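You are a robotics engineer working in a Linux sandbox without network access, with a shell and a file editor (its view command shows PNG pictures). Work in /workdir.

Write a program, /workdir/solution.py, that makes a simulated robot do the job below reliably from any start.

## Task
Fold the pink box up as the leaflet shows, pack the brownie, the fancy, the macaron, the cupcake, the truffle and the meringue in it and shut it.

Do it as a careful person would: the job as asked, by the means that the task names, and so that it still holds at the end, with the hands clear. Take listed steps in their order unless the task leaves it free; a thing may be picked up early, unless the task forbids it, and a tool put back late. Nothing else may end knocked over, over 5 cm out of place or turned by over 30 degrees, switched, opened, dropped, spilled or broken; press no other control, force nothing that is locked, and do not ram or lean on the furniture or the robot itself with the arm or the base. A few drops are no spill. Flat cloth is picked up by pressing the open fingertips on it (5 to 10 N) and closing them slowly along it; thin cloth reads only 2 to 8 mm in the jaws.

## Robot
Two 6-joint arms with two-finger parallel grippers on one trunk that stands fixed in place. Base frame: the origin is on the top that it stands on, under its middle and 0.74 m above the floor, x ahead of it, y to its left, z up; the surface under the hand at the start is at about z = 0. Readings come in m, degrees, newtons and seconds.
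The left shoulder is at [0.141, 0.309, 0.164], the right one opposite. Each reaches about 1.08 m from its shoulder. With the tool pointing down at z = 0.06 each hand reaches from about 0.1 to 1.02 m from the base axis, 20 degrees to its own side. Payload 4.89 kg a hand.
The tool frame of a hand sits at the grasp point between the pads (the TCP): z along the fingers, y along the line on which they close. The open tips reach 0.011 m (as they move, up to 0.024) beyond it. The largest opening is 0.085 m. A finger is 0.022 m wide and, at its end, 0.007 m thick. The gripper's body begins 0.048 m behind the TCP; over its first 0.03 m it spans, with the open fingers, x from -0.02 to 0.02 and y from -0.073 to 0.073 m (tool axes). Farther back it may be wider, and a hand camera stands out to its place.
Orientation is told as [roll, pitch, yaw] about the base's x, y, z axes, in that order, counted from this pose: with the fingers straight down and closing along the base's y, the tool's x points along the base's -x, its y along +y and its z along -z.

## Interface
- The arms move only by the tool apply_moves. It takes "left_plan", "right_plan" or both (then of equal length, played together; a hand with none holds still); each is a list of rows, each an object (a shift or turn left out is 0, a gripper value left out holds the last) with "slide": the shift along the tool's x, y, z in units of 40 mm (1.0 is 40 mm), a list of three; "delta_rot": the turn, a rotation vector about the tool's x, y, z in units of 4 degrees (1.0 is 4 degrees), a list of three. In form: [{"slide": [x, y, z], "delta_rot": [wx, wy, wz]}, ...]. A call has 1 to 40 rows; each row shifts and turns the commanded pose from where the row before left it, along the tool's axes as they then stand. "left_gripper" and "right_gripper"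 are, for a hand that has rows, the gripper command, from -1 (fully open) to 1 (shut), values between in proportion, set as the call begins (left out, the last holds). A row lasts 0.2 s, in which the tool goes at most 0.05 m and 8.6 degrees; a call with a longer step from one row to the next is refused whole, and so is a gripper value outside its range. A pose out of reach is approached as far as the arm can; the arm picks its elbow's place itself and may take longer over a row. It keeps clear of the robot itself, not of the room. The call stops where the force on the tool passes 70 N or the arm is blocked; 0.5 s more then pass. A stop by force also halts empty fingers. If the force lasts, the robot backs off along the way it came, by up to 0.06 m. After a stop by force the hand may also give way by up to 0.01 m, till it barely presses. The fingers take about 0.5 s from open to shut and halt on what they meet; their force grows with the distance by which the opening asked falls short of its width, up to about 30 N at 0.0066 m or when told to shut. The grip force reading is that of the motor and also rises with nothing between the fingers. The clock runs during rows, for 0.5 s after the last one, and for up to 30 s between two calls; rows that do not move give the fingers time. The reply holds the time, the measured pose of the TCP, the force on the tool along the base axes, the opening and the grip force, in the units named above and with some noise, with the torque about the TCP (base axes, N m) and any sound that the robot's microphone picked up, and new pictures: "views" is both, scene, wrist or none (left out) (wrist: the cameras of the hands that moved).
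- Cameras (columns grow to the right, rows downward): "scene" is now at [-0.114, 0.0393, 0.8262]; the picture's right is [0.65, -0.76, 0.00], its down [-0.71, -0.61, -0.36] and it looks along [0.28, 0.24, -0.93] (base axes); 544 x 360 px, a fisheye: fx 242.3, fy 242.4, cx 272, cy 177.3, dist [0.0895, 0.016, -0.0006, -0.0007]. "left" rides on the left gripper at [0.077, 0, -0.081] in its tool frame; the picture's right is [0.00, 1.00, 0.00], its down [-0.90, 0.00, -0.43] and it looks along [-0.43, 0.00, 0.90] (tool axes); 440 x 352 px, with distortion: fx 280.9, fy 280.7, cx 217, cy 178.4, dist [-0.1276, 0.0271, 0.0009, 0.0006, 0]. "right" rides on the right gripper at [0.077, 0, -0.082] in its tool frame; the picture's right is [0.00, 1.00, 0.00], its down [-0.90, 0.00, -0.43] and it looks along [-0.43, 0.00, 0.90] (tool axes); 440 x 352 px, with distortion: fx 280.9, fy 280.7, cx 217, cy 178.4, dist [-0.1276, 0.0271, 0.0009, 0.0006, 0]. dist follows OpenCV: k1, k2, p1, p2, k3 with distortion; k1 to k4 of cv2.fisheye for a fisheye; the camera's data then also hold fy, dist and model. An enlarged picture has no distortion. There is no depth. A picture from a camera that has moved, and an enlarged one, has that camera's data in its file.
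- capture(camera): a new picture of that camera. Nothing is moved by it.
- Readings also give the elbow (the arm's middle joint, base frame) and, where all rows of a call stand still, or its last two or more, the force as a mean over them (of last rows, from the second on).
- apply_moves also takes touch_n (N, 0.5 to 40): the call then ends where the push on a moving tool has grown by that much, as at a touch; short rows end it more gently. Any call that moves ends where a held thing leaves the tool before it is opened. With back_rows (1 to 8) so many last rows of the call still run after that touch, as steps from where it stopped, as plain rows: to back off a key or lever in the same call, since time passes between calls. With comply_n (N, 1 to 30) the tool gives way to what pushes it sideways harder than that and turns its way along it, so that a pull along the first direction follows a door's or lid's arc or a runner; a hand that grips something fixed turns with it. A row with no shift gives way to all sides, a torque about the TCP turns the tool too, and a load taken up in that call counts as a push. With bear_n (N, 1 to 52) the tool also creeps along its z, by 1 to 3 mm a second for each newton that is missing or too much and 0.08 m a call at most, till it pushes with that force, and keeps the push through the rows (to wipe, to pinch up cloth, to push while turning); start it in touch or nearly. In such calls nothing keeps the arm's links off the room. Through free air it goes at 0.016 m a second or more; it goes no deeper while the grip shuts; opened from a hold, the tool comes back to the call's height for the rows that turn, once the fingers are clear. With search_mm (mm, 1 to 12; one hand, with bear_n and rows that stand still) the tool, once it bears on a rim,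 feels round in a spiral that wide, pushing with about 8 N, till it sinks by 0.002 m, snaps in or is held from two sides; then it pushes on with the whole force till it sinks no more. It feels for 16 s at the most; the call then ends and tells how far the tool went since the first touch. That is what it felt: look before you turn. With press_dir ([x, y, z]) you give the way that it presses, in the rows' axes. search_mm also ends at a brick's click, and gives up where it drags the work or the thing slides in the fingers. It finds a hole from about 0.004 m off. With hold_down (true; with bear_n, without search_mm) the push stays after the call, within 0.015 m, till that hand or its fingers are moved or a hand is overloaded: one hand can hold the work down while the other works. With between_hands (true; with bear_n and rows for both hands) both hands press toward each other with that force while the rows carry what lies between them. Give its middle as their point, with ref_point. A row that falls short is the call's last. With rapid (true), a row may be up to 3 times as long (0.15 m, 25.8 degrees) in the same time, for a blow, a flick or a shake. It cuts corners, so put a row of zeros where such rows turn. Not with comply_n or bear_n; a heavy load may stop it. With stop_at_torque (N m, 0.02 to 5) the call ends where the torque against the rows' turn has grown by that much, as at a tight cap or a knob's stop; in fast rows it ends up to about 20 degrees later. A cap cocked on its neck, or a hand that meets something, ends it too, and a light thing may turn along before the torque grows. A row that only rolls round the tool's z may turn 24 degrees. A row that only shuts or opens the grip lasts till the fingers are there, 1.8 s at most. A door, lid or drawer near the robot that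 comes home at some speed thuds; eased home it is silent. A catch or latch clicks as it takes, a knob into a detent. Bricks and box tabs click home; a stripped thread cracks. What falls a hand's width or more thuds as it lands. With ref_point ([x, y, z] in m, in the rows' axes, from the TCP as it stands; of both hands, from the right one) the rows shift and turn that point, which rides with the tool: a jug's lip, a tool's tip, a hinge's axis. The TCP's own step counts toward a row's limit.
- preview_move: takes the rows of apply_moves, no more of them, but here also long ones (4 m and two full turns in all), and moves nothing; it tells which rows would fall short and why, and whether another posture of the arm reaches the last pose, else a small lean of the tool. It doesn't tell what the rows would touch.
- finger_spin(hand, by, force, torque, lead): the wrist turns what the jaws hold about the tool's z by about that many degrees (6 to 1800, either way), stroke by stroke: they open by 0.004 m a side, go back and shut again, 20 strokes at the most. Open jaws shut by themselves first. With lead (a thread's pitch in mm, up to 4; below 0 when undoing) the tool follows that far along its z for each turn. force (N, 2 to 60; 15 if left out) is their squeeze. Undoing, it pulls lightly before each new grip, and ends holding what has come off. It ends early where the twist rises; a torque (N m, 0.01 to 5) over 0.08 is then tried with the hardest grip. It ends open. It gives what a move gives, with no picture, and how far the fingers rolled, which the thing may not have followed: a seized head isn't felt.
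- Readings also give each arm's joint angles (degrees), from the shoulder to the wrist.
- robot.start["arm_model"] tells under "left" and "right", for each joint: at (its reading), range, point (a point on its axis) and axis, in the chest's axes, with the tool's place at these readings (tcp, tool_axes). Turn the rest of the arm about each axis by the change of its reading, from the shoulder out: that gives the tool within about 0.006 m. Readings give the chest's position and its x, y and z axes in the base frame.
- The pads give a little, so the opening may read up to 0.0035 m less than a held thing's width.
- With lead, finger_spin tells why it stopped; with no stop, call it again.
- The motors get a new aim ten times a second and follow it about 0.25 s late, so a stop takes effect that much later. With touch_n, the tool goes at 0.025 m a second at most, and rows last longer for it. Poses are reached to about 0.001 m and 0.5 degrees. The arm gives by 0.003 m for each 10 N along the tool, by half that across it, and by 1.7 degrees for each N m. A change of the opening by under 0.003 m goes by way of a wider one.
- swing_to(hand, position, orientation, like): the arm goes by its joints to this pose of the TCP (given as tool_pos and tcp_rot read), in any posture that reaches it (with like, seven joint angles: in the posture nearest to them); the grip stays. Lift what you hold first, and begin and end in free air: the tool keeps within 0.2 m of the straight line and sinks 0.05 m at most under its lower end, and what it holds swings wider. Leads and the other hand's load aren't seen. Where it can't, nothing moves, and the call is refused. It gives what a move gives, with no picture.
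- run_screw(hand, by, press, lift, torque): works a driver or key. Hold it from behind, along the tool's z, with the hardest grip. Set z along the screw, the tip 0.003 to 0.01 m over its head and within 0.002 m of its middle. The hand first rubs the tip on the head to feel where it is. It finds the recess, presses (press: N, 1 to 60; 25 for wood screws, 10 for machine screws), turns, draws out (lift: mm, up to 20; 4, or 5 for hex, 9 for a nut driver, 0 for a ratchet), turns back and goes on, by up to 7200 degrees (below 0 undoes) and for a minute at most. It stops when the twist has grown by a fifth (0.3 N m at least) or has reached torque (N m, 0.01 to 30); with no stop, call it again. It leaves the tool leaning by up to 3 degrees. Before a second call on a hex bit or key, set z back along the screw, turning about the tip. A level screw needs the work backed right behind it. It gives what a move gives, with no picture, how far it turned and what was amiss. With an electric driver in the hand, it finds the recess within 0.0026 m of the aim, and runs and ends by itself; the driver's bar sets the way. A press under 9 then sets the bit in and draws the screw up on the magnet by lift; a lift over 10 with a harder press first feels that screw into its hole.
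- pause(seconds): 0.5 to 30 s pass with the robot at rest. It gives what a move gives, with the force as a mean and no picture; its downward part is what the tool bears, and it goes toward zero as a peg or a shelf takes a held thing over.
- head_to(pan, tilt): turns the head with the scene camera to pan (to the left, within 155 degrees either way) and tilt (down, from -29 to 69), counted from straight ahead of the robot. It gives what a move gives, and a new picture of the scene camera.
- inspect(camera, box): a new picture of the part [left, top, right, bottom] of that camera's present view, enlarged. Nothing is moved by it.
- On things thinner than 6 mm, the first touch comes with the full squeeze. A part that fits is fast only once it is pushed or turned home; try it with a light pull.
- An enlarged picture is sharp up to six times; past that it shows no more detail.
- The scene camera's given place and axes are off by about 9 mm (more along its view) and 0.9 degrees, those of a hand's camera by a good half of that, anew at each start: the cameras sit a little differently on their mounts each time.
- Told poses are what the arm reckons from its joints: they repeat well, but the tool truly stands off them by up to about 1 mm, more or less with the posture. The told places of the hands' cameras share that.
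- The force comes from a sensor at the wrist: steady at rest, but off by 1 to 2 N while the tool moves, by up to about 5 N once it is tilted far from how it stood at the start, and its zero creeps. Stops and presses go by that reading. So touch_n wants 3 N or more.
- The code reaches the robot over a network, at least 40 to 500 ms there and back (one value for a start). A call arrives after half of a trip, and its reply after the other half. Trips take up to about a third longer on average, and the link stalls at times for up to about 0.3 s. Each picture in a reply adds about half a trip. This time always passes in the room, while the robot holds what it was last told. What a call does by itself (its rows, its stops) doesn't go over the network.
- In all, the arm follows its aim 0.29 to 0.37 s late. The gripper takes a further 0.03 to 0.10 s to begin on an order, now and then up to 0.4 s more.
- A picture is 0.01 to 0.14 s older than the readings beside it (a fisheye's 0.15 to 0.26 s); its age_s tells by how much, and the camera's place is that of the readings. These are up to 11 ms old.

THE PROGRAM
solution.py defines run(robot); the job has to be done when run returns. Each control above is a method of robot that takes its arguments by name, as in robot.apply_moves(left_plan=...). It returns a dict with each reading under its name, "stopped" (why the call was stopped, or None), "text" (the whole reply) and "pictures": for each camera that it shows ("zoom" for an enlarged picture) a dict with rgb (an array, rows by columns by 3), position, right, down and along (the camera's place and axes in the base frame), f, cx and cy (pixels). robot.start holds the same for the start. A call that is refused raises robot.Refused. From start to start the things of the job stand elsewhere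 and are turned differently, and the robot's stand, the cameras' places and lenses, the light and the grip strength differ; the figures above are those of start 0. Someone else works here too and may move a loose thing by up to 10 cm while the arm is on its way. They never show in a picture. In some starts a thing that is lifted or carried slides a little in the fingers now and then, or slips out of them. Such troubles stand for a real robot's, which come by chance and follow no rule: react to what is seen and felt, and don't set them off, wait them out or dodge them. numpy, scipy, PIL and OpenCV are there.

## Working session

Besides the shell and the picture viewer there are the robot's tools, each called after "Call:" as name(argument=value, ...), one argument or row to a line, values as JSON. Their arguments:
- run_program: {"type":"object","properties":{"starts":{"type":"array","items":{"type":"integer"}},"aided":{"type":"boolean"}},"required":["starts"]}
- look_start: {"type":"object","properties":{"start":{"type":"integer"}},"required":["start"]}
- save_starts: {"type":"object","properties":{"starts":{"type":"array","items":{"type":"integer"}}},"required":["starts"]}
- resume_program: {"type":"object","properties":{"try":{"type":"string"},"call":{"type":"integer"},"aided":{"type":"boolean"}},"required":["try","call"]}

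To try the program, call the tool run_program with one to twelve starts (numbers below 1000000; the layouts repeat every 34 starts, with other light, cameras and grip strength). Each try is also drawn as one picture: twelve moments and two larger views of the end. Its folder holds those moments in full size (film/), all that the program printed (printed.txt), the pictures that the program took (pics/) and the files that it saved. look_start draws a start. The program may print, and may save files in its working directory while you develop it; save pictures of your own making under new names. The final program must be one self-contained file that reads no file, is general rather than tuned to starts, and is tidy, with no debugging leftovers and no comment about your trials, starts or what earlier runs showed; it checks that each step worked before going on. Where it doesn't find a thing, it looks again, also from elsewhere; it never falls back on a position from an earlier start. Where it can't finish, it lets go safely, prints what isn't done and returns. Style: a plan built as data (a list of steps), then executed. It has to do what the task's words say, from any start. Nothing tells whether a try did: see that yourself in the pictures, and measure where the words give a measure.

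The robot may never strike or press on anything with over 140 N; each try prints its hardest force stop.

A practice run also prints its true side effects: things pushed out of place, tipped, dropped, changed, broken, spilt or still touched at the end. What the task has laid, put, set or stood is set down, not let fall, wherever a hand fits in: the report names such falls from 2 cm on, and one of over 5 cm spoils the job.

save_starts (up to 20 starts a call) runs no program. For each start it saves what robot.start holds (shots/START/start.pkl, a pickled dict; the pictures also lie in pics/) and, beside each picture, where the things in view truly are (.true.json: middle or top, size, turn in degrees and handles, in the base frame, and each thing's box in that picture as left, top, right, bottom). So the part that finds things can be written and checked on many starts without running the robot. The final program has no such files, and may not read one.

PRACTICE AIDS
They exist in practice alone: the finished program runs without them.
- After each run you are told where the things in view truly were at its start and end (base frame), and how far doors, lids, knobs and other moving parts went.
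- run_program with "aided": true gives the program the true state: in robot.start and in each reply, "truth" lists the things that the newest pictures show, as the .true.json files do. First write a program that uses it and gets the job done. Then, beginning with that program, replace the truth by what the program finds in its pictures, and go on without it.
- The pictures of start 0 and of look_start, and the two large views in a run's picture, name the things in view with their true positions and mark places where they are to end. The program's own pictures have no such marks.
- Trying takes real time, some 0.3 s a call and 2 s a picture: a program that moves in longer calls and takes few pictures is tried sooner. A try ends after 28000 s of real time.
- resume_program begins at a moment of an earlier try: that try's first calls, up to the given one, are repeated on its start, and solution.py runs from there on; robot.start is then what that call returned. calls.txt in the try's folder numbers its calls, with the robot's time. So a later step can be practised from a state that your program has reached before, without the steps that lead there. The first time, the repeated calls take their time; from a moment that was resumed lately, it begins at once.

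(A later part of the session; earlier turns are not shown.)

View /workdir/tmp/m.png

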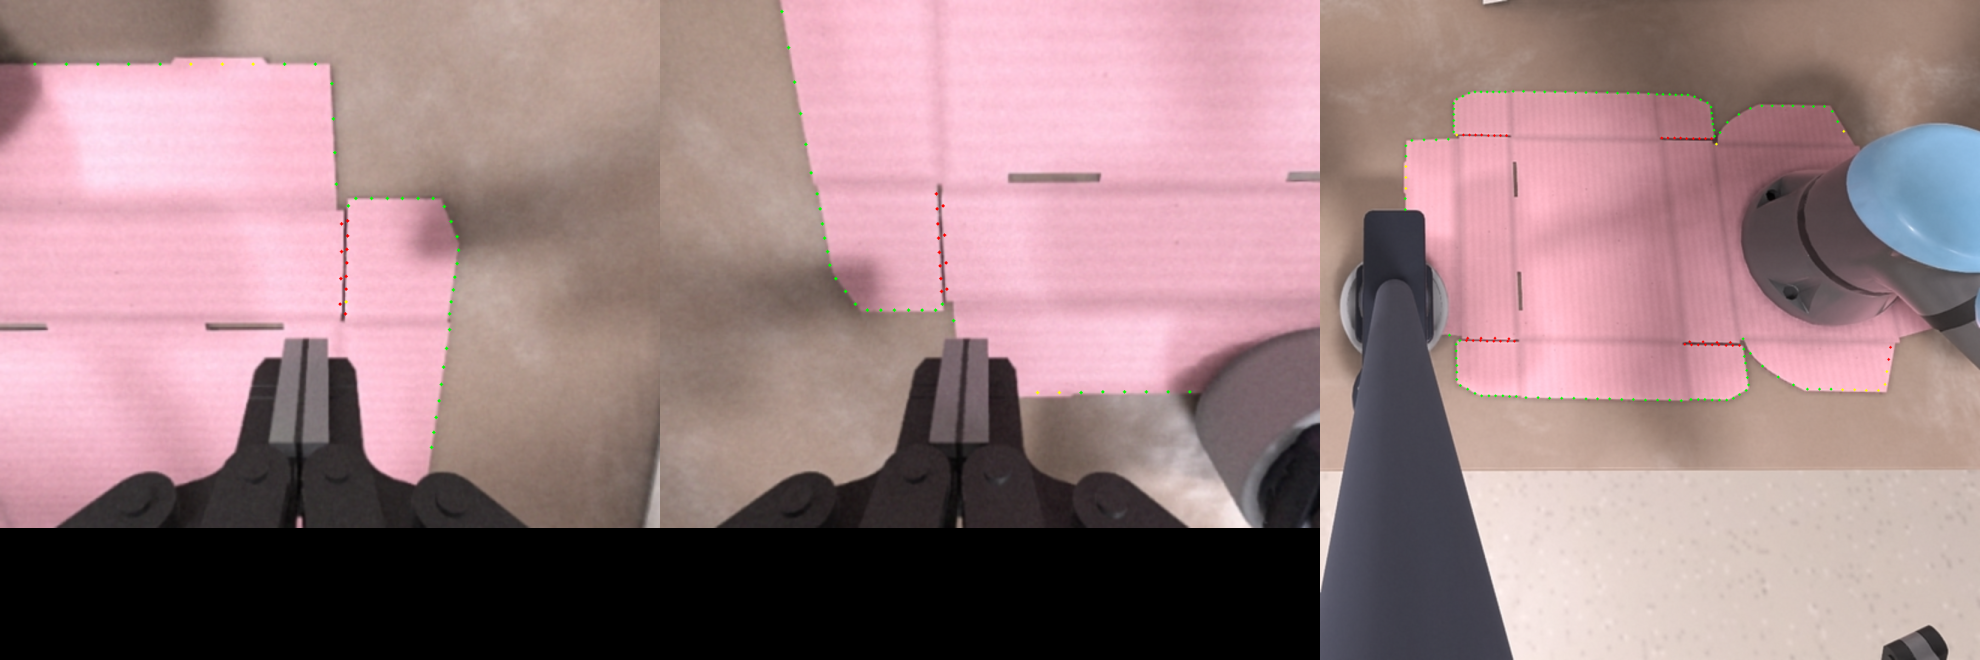

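```bash
cd /workdir && wc -l src/*.py dev.py aid.py && cat src/a_geometry.py && cat src/d_eyes.py
```

```text
  254 src/a_geometry.py
  197 src/b_motion.py
  144 src/c_paths.py
  215 src/d_eyes.py
  480 src/e_job.py
   74 src/f_plan.py
   37 dev.py
   50 aid.py
 1451 total
"""Folds the pink box, packs the six sweets in it and shuts it.

Lengths are in mm and angles in degrees. A pose is a 4 x 4 matrix. The box frame sits in the
middle of the box's floor, with X toward its left side and Y toward its front wall.
"""
import re
from collections import namedtuple
from contextlib import suppress

import cv2
import numpy as np
from scipy.optimize import least_squares
from scipy.spatial.transform import Rotation


class Trouble(Exception):
    """A step cannot be done, or did not work."""


# ---------------------------------------------------------------- geometry

UP = np.array([0.0, 0.0, 1.0])
FINGERS_DOWN = np.diag([-1.0, 1.0, -1.0])


def sin(angle):
    return np.sin(np.radians(angle))


def cos(angle):
    return np.cos(np.radians(angle))


def atan2(y, x):
    return np.degrees(np.arctan2(y, x))


def dot(a, b):
    return np.einsum("...i,...i->...", a, b)


def norm(a):
    return np.linalg.norm(a, axis=-1)


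def turn(axis, angle):
    return Rotation.from_rotvec(np.multiply(axis, np.radians(angle))).as_matrix()


def frame(origin=(0, 0, 0), axes=np.eye(3)):
    pose = np.eye(4)
    pose[:3, :3], pose[:3, 3] = axes, origin
    return pose


def on_table(x, y, yaw):
    return frame((x, y, 0), turn(UP, yaw))


def carry(pose, points):
    return np.asarray(points, float) @ pose[:3, :3].T + pose[:3, 3]


def raised(pose, height):
    return frame(UP * height) @ pose


def hand_axes(yaw, lean=0, toward=0):
    """Fingers down and turned by yaw, with the wrist leaning over toward a direction."""
    return turn((-sin(toward), cos(toward), 0), lean) @ turn(UP, yaw) @ FINGERS_DOWN


def segment_gaps(a, b):
    """Distances between segments, given as (..., 2, 3) arrays."""
    u, v, r = a[..., 1, :] - a[..., 0, :], b[..., 1, :] - b[..., 0, :], a[..., 0, :] - b[..., 0, :]
    uu, vv, uv, ur, vr = dot(u, u), dot(v, v), dot(u, v), dot(u, r), dot(v, r)
    s = np.clip((uv * vr - ur * vv) / (uu * vv - uv * uv + 1e-3), 0, 1)
    t = np.clip((uv * s + vr) / vv, 0, 1)
    s = np.clip((uv * t - ur) / uu, 0, 1)
    return norm(r + s[..., None] * u - t[..., None] * v)


def capsule_gaps(a, radii_a, b, radii_b):
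    """Free space between each capsule of a and each capsule of b."""
    return segment_gaps(a[..., :, None, :, :], b[..., None, :, :, :]) - radii_a[:, None] - radii_b


# ---------------------------------------------------------------- the box

CARD = 1.6
Panel = namedtuple("Panel", "parent crease outward outline")


def oblong(x0, x1, y0, y1):
    return [(x0, y0), (x1, y0), (x1, y1), (x0, y1)]


def with_right_twins(panels):
    for name, p in list(panels.items()):
        if name.startswith("left"):
            crease, outward, *outline = [(-x, y) for x, y in [p.crease, p.outward] + p.outline[::-1]]
            panels[name.replace("left", "right")] = Panel(
                p.parent.replace("left", "right"), crease, outward, outline)
    return panels


PANELS = with_right_twins({
    "floor": Panel(None, None, None, oblong(-101, 101, -80, 79.3)),
    "front wall": Panel("floor", (0, 79.3), (0, 1), oblong(-101, 101, 79.3, 131.7)),
    "wall top": Panel("front wall", (0, 131.7), (0, 1), oblong(-99, 99, 131.7, 135.9)),
    "inner wall": Panel("wall top", (0, 135.9), (0, 1),
                        [(-99, 135.9), (99, 135.9), (96, 186), (-96, 186)]),
    "back wall": Panel("floor", (0, -80), (0, -1), oblong(-101, 101, -132, -80)),
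    "lid": Panel("back wall", (0, -132), (0, -1), oblong(-97.5, 97.5, -284, -132)),
    "lid flap": Panel("lid", (0, -284), (0, -1), [(-93, -284), (-82, -328), (82, -328), (93, -284)]),
    "left side": Panel("floor", (101, 0), (1, 0), oblong(101, 153.5, -78.3, 77.3)),
    "left front ear": Panel("left side", (127, 77.3), (0, 1),
                            [(103.5, 77.3), (152.5, 77.3), (152.5, 116), (142, 136), (103.5, 136)]),
    "left back ear": Panel("left side", (127, -78.3), (0, -1),
                           [(103.5, -78.3), (103.5, -137), (142, -137), (152.5, -118), (152.5, -78.3)]),
    "left lid wing": Panel("lid", (97.5, -224), (1, 0),
                           [(97.5, -138), (97.5, -279), (141.5, -263), (141.5, -186), (128, -159),
                            (116, -146), (105, -140)]),
})


def panel_poses(angles):
    """What carries each panel from the flat blank to its place, for these crease angles."""
    poses = {"floor": frame(UP * CARD / 2)}
    for name, p in PANELS.items():
        if p.parent:
            crease = np.array([*p.crease, 0])
            axes = turn((p.outward[1], -p.outward[0], 0), angles.get(name, 0))
            poses[name] = poses[p.parent] @ frame(crease - axes @ crease, axes)
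    return poses


def box_outlines(place, angles):
    base = on_table(*place)
    return {name: carry(base @ pose, [(x, y, 0) for x, y in PANELS[name].outline])
            for name, pose in panel_poses(angles).items()}


def box_edges(place, angles):
    return np.concatenate([np.stack([c, np.roll(c, -1, 0)], 1)
                           for c in box_outlines(place, angles).values()])


# The squeeze is by how much the jaws are asked to shut past the width: a grip of 1 to 2 N.
Sweet = namedtuple("Sweet", "length width height cornered squeeze")
SWEETS = {
    "brownie": Sweet(46, 34, 22, True, 3.0),
    "fancy": Sweet(40, 40, 24, True, 1.8),
    "macaron": Sweet(41, 41, 23, False, 1.5),
    "cupcake": Sweet(40, 40, 37, False, 4.0),
    "truffle": Sweet(31, 31, 27, False, 2.8),
    "meringue": Sweet(40, 40, 31, False, 0.9),
}

# ---------------------------------------------------------------- the robot's body

HANDS = ("left", "right")
OTHER = {"left": "right", "right": "left"}
MIRROR = {"left": np.array([1, -1, 1]), "right": np.array([1, 1, 1])}
ARM_FOOT = np.array([60, -420, 164])
JOINT_RANGE = np.array([[-170, 170], [-95, 112], [2, 164], [-66, 273], [8, 170], [-175, 175]])
WIDEST = 85
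FINGERTIPS = np.array([11, 6.8])
# Capsules: base, shoulder, upper arm, elbow, forearm, three of the wrist, then those of the hand.
RADII = np.array([75, 84, 55, 78, 42, 40, 40, 40, 40, 22, 24, 24, 15, 15, 11, 11])
MAST = np.array([[(0, 0, -10), (0, 0, 40)], [(-60, 0, 90), (45, 0, 90)], [(0, 0, 100), (-100, 0, 850)]])
MAST_RADII = np.array([52, 30, 20])
FEET = np.array([MAST[0], [(60, -420, 0), (60, -420, 60)]])
FEET_RADII = np.array([52, 97])


def tip_reach(width):
    """How far the fingertips stand out beyond the TCP at this opening."""
    return np.sqrt(57.5 ** 2 - (width / 2 - 5.65) ** 2) - 33


def tip_pose(point, axes, width=0):
    return frame(np.asarray(point, float) - axes[:, 2] * tip_reach(width), axes)


def tip_extent(axes, direction):
    """How far the shut fingertips reach from their middle in a direction."""
    return np.abs(np.asarray(direction) @ axes[:, :2]) @ FINGERTIPS


def hand_capsules(width):
    tip = tip_reach(width)
    body = [[(0, 0, -180), (0, 0, -115)], [(0, -20, -70), (0, 20, -70)],
            [(-38, 0, -110), (-38, 0, -95)], [(82, -5, -100), (82, 5, -100)]]
    links = [[(0, s * (width / 2 + 22), tip - 54), (0, s * (51 + width * 0.12), -65 - width / 4)]
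             for s in (1, -1)]
    fingers = [[(0, s * (width / 2 + 4), tip - 9), (0, s * (width / 2 + 7), tip - 50)] for s in (1, -1)]
    return np.array(body + links + fingers)


def arm_joints(hand, poses):
    """The six joint angles for each pose of the TCP."""
    x, z, p = (np.asarray(poses)[..., :3, i] * MIRROR[hand] for i in (0, 2, 3))
    wrist = p - 242 * z - ARM_FOOT
    reach = np.sqrt(np.maximum(norm(wrist[..., :2]) ** 2 - 134 ** 2, 0))
    pan = (atan2(wrist[..., 1], wrist[..., 0]) - atan2(134, reach) + 180) % 360 - 180
    ahead = np.stack([cos(pan), sin(pan), 0 * pan], -1)
    pitch = atan2(-dot(z, ahead), -z[..., 2])
    swing = np.degrees(np.arccos(np.clip(dot(z, np.cross(UP, ahead)), -1, 1)))
    link = ahead * cos(pitch)[..., None] - UP * sin(pitch)[..., None]
    u, v = dot(wrist - 100 * link, ahead), (wrist - 100 * link)[..., 2]
    elbow = np.degrees(np.arccos(np.clip((u * u + v * v - 425 ** 2 - 392 ** 2) / (2 * 425 * 392), -1, 1)))
    lift = atan2(u, v) - atan2(392 * sin(elbow), 425 + 392 * cos(elbow))
    roll = atan2(dot(x, np.cross(link, z)), -dot(x, link))
    return np.stack([pan, lift, elbow, lift + elbow - pitch, swing, roll], -1)


def arm_shape(hand, joints, width):
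    """The poses of the TCP (n, 4, 4) and the arm's capsules (n, 16, 2, 3) for rows of joint angles."""
    pan, lift, elbow, bend, swing, roll = np.atleast_2d(joints).T[..., None]
    ahead = np.hstack([cos(pan), sin(pan), 0 * pan])
    side = np.cross(UP, ahead)
    pitch = lift + elbow - bend
    upper = 425 * (ahead * sin(lift) + UP * cos(lift))
    w1 = upper + 392 * (ahead * sin(lift + elbow) + UP * cos(lift + elbow)) + 7 * side
    link = ahead * cos(pitch) - UP * sin(pitch)
    w2 = w1 + 127 * side
    w3 = w2 + 100 * link
    z = side * cos(swing) - sin(swing) * (ahead * sin(pitch) + UP * cos(pitch))
    x = np.cross(link, z) * sin(roll) - link * cos(roll)
    ends = [(0 * z - 100 * UP, 0 * z + 20 * UP), (38 * side, 158 * side),
            (138 * side, 138 * side + 0.94 * upper), (upper + 27 * side, upper + 147 * side),
            (upper + 7 * side, w1), (w1 - 20 * side, w1 + 120 * side),
            (w2 - 10 * link, w3 + 10 * link), (w3 - 20 * z, w3 + 60 * z)]
    mirror = MIRROR[hand]
    arm = (np.transpose(ends, (2, 0, 1, 3)) + ARM_FOOT) * mirror
    x, z, p = x * mirror, z * mirror, (w3 + 242 * z + ARM_FOOT) * mirror
    poses = np.tile(np.eye(4), (len(p), 1, 1))
    poses[:, :3] = np.stack([x, np.cross(z, x), z, p], -1)
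    gripper = p[:, None, None] + np.einsum("nij,cej->ncei", poses[:, :3, :3], hand_capsules(width))
    return poses, np.concatenate([arm, gripper], 1)


def body_clearance(joints, capsules):
    """Free space of one arm to the mast, to its own base and to its joint stops."""
    own = capsule_gaps(capsules[:, 5:], RADII[5:], capsules[:, :5], RADII[:5])
    own[:, :3, 4] = np.inf
    mast = capsule_gaps(capsules[:, 2:], RADII[2:], MAST, MAST_RADII)
    stops = np.minimum(joints - JOINT_RANGE[:, 0], JOINT_RANGE[:, 1] - joints).min(-1)
    _, lift, elbow, bend = joints.T[:4]
    reach = 425 * sin(lift) + 392 * sin(lift + elbow) + 100 * cos(lift + elbow - bend)
    return np.minimum.reduce([own.min((1, 2)), mast.min((1, 2)) + 7, 7 * stops, reach - 85])


# ---------------------------------------------------------------- pictures


class Picture:
    """An undistorted picture, with its camera's pose and the robot's capsules at that moment."""

    def __init__(self, camera, shot, capsules, radii):
        self.camera = camera
        self.lens = np.array([[shot["f"], 0, shot["cx"]], [0, shot.get("fy") or shot["f"], shot["cy"]], [0, 0, 1]])
        self.rgb = np.float32(shot["rgb"])
        if np.any(shot.get("dist")):
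            self.rgb = cv2.undistort(self.rgb, self.lens, np.array(shot["dist"]))
        axes = np.transpose([shot["right"], shot["down"], shot["along"]])
        self.pose = self.told = frame(np.multiply(shot["position"], 1000), axes)
        own = segment_gaps(capsules, self.pose[:3, 3] + np.outer((0, 1), UP)) < radii + 4
        self.capsules, self.radii = capsules[~own], radii[~own]

    def mount(self, error):
        """Corrects the camera's pose by a shift and a turn."""
        axes = np.eye(3) if self.camera == "scene" else self.told[:3, :3]
        self.pose = frame(self.told[:3, 3] + axes @ error[:3], turn(axes @ error[3:], 1) @ self.told[:3, :3])
        return self

    def local(self, points):
        return (points - self.pose[:3, 3]) @ self.pose[:3, :3]

    def pixels(self, points):
        seen = self.local(points) @ self.lens.T
        return seen[..., :2] / np.maximum(seen[..., 2:], 1)

    def rays(self, pixels):
        """The ways from the camera through pixels, scaled to a depth of 1."""
        return np.insert(pixels, 2, 1, -1) @ (self.pose[:3, :3] @ np.linalg.inv(self.lens)).T

    def points(self, pixels, height=0):
        rays = self.rays(pixels)
        return self.pose[:3, 3] + rays * (self.pose[2, 3] - height) / np.maximum(-rays[..., 2:], 0.05)

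    def shows(self, points):
        """Whether points lie in the picture, and not behind the robot."""
        pixels = self.pixels(points)
        shown = (pixels > 4).all(-1) & (pixels < np.array(self.rgb.shape[1::-1]) - 5).all(-1)
        lines = np.stack(np.broadcast_arrays(self.pose[:3, 3], points[shown]), 1)
        shown[shown] = (segment_gaps(lines[:, None], self.capsules) > self.radii).all(1)
        return shown

    def grid(self, step):
        rows, columns = self.rgb.shape[:2]
        return np.stack(np.meshgrid(np.arange(0, columns, step), np.arange(0, rows, step)), -1) + (step - 1) / 2

    def unhidden(self, height):
        """For each pixel, how far it sees past the robot down to this height: from 0 to 1."""
        return cv2.resize(np.float32(self.shows(self.points(self.grid(8), height))), self.rgb.shape[1::-1])

    def depths(self, pixels, outlines):
        """At what depth each pixel meets the nearest of these flat, convex outlines."""
        corners, rays = outlines - self.pose[:3, 3], self.rays(pixels)
        fans = np.cross(corners, np.roll(corners, -1, 1))
        normals = fans.sum(1)
        heights = dot(normals, corners[:, 0])
        inside = ((fans * np.sign(heights)[:, None, None]) @ rays.T >= 0).all(1)
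        return np.where(inside, heights[:, None] / (normals @ rays.T + 1e-9), np.inf).min(0)


def read(image, pixels):
    """The values of an image at an (n, m, 2) array of pixels; 0 outside it."""
    return cv2.remap(image, np.float32(pixels), None, cv2.INTER_LINEAR)


def pinkness(rgb):
    """About 0 on the table and on the robot, and over PINK on the card."""
    return np.log(rgb + 12) @ np.float32([1, -2, 1])


# ---------------------------------------------------------------- finding the box

PINK = 0.24
MOUNT_ERROR = {"scene": np.repeat([7, 0.6], 3), "left": np.repeat([3.5, 0.35], 3), "right": np.repeat([3.5, 0.35], 3)}
Match = namedtuple("Match", "picture chosen faces pixels normals scale support")


def on_card(point, panels=PANELS.values()):
    return any(cv2.pointPolygonTest(np.float32(p.outline), tuple(map(float, point)), False) >= 0 for p in panels)


def rim_samples():
    """Along all outlines: the panel's number, a point, the way out of the panel, and whether it is a cut edge."""
    samples = []
    for number, panel in enumerate(PANELS.values()):
        corners = np.array(panel.outline, float)
        for a, b in zip(corners, np.roll(corners, -1, 0)):
            out = np.array([b[1] - a[1], a[0] - b[0]]) / norm(b - a)
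            count = int(norm(b - a) / (6 if "ear" in list(PANELS)[number] else 11))
            for point in a + np.outer((np.arange(count) + 0.5) / max(count, 1), b - a):
                samples.append((number, (*point, 0, 1), (*out, 0, 0), not on_card(point + out)))
    return [np.array(column) for column in zip(*samples)]


def face_samples():
    samples = [(number, (x, y, 0, 1)) for number, panel in enumerate(PANELS.values())
               for x in range(-138, 139, 23) for y in range(-320, 186, 22) if on_card((x, y), [panel])]
    return [np.array(column) for column in zip(*samples)]


RIM_PANEL, RIM_POINT, RIM_OUT, RIM_CUT = rim_samples()
FACE_PANEL, FACE_POINT = face_samples()
CORNERS = np.array([[(*p.outline[min(i, len(p.outline) - 1)], 0, 1) for i in range(7)] for p in PANELS.values()])


def box_poses(place, angles):
    return (on_table(*place) @ np.array(list(panel_poses(angles).values())))[:, :3]


def each(poses, vectors):
    return np.einsum("nij,n...j->n...i", poses, vectors)


def match_rim(picture, poses, reach):
    """Looks across each edge of the model that should show, up to reach mm off, for where the pink ends."""
    frames = poses[RIM_PANEL]
    middles, outs = each(frames, RIM_POINT), each(frames, RIM_OUT)
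    sight = picture.pose[:3, 3] - middles
    faces = RIM_POINT + np.outer(np.sign(dot(sight, frames[:, :, 2])), (0, 0, CARD / 2, 0))
    points = each(frames, faces)
    pixels, depth = picture.pixels(points), np.maximum(picture.local(points)[:, 2], 1)
    normals = (picture.pixels(points + np.cross(frames[:, :, 2], outs)) - pixels)[:, ::-1] * (1, -1)
    normals *= (np.sign(dot(normals, picture.pixels(points + outs) - pixels)) / (norm(normals) + 1e-9))[:, None]
    scale = picture.lens[0, 0] / depth
    inner, at, outer = (picture.depths(pixels + normals * (side * (1 + scale))[:, None], each(poses, CORNERS))
                        for side in (-1, 0, 1))
    cut_shows = RIM_CUT & (CARD * scale * dot(outs, sight) / norm(sight) > 0.7) & (reach < 8)
    chosen = (depth > 50) & (at > depth - 3) & (inner > depth - 25) & np.isfinite(inner) & (np.isinf(outer) | cut_shows)
    chosen[chosen] = picture.shows(points[chosen])
    faces, pixels, normals, scale = faces[chosen], pixels[chosen], normals[chosen], scale[chosen]
    if not chosen.any():
        return Match(picture, chosen, faces, pixels, normals, scale, scale)
    step = np.maximum(reach * scale / 12, 0.5)[:, None]
    offsets = np.arange(-15, 16) * step
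    colours = read(picture.rgb, pixels[:, None] + normals[:, None] * offsets[..., None])
    colours = cv2.blur(colours, (3, 1))
    pink, tint = pinkness(colours), colours @ (1, -2, 1)
    before, after = np.maximum(pink[:, :-6], pink[:, 1:-5]), np.minimum(pink[:, 5:-1], pink[:, 6:])
    evidence = np.clip((1 - after / np.maximum(before, PINK) - 0.12) / 0.25, 0, 1) * (before > PINK)
    slope = np.where(np.isinf(outer[chosen, None]), tint[:, 1:-3] - tint[:, 3:-1], pink[:, 1:-3] - pink[:, 3:-1])
    left, peak, right = slope[:, :-2], slope[:, 1:-1], slope[:, 2:]
    found = offsets[:, 3:-3] + step * np.clip((right - left) / (4 * peak - 2 * left - 2 * right + 1e-6), -0.5, 0.5)
    merit = evidence * (peak >= np.maximum(left, right)) * np.exp(-2 * (found / (reach * scale[:, None])) ** 2)
    best = found[np.arange(len(found)), merit.argmax(1)]
    return Match(picture, chosen, faces, pixels + normals * best[:, None], normals, scale, merit.max(1))


def misfit(matches, poses):
    """How far, in mm, the model's edges lie off those that were found."""
    return np.concatenate([
        dot(m.picture.pixels(each(poses[RIM_PANEL[m.chosen]], m.faces)) - m.pixels, m.normals) / m.scale * (m.support > 0.15)
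        for m in matches])


def agreement(pictures, place, angles):
    """Counts each edge point that is seen where it should be for the model, and each missing one against it."""
    poses = box_poses(place, angles)
    return sum((match_rim(picture, poses, 3.5).support - 0.4).sum() for picture in pictures)


def fit_rim(pictures, model, values, spreads, reaches):
    """Tunes the values that model(values) turns into the panels' poses, till the edges fit the pictures."""
    start = values
    for reach in reaches:
        poses = model(values)
        matches = [match_rim(picture, poses, reach) for picture in pictures]

        def errors(values):
            off = misfit(matches, model(values))
            return np.append(off / (1 + (5 * off / reach) ** 2) ** 0.35, (values - start) / spreads)

        values = least_squares(errors, values, x_scale=spreads, ftol=1e-3, max_nfev=8).x
    return values


def fit_box(pictures, place, angles, free=(), reaches=(12, 6, 3)):
    """The place, and the angles with those of the free creases tuned, that fit the pictures best."""
    def tuned(values):
        return values[:3], {**angles, **dict(zip(free, values[3:]))}

    values = np.array([*place, *(angles[name] for name in free)], float)
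    spreads = np.array([15, 15, 5] + [5] * len(free), float)
    return tuned(fit_rim(pictures, lambda v: box_poses(*tuned(v)), values, spreads, reaches))


def search_box(picture, angles, yaws):
    """The place near the robot where the box would cover most pink and least else."""
    pink = pinkness(cv2.GaussianBlur(picture.rgb, (0, 0), 1.5)) > PINK
    value = cv2.GaussianBlur(np.float32(np.where(pink, 1, -picture.unhidden(0))), (0, 0), 4)
    shifts = np.array([(x, y, 0) for x in range(-110, 300, 12) for y in range(-380, -20, 12)])
    scores = np.array([read(value, picture.pixels(each(box_poses((0, 0, yaw), angles)[FACE_PANEL], FACE_POINT)
                                                  + shifts[:, None])).sum(1) for yaw in yaws])
    row, column = np.unravel_index(scores.argmax(), scores.shape)
    return np.array([*shifts[column, :2], yaws[row]], float)


def likely_shapes(name):
    """The crease angles that a panel, with what hangs on it, may have once it has been worked on."""
    if name.endswith("side"):
        return [{name: a, name[:-4] + "front ear": ears, name[:-4] + "back ear": ears}
                for a in range(0, 103, 3) for ears in ((0, -20, -41) if a > 55 else (0,))]
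    if name == "front wall":
        return [{name: a, "wall top": top, "inner wall": inner} for a in range(0, 91, 2)
                for top, inner in ((0, 0), (1, 11), (45, 45))]
    if name == "lid":
        ajar = [(wall, lid) for wall in (20, 30, 40, 45, 50, 55, 65, 75, 84) for lid in range(0, 70, 4)]
        return ([{"back wall": wall, "lid": lid, "lid flap": 50} for wall, lid in [(0, 0)] + ajar]
                + [{"back wall": 88, "lid": lid, "lid flap": 87} for lid in range(93, 77, -2)])
    return [{name: a} for a in range(-84 if name.endswith("ear") else 0, 112, 3)]
```

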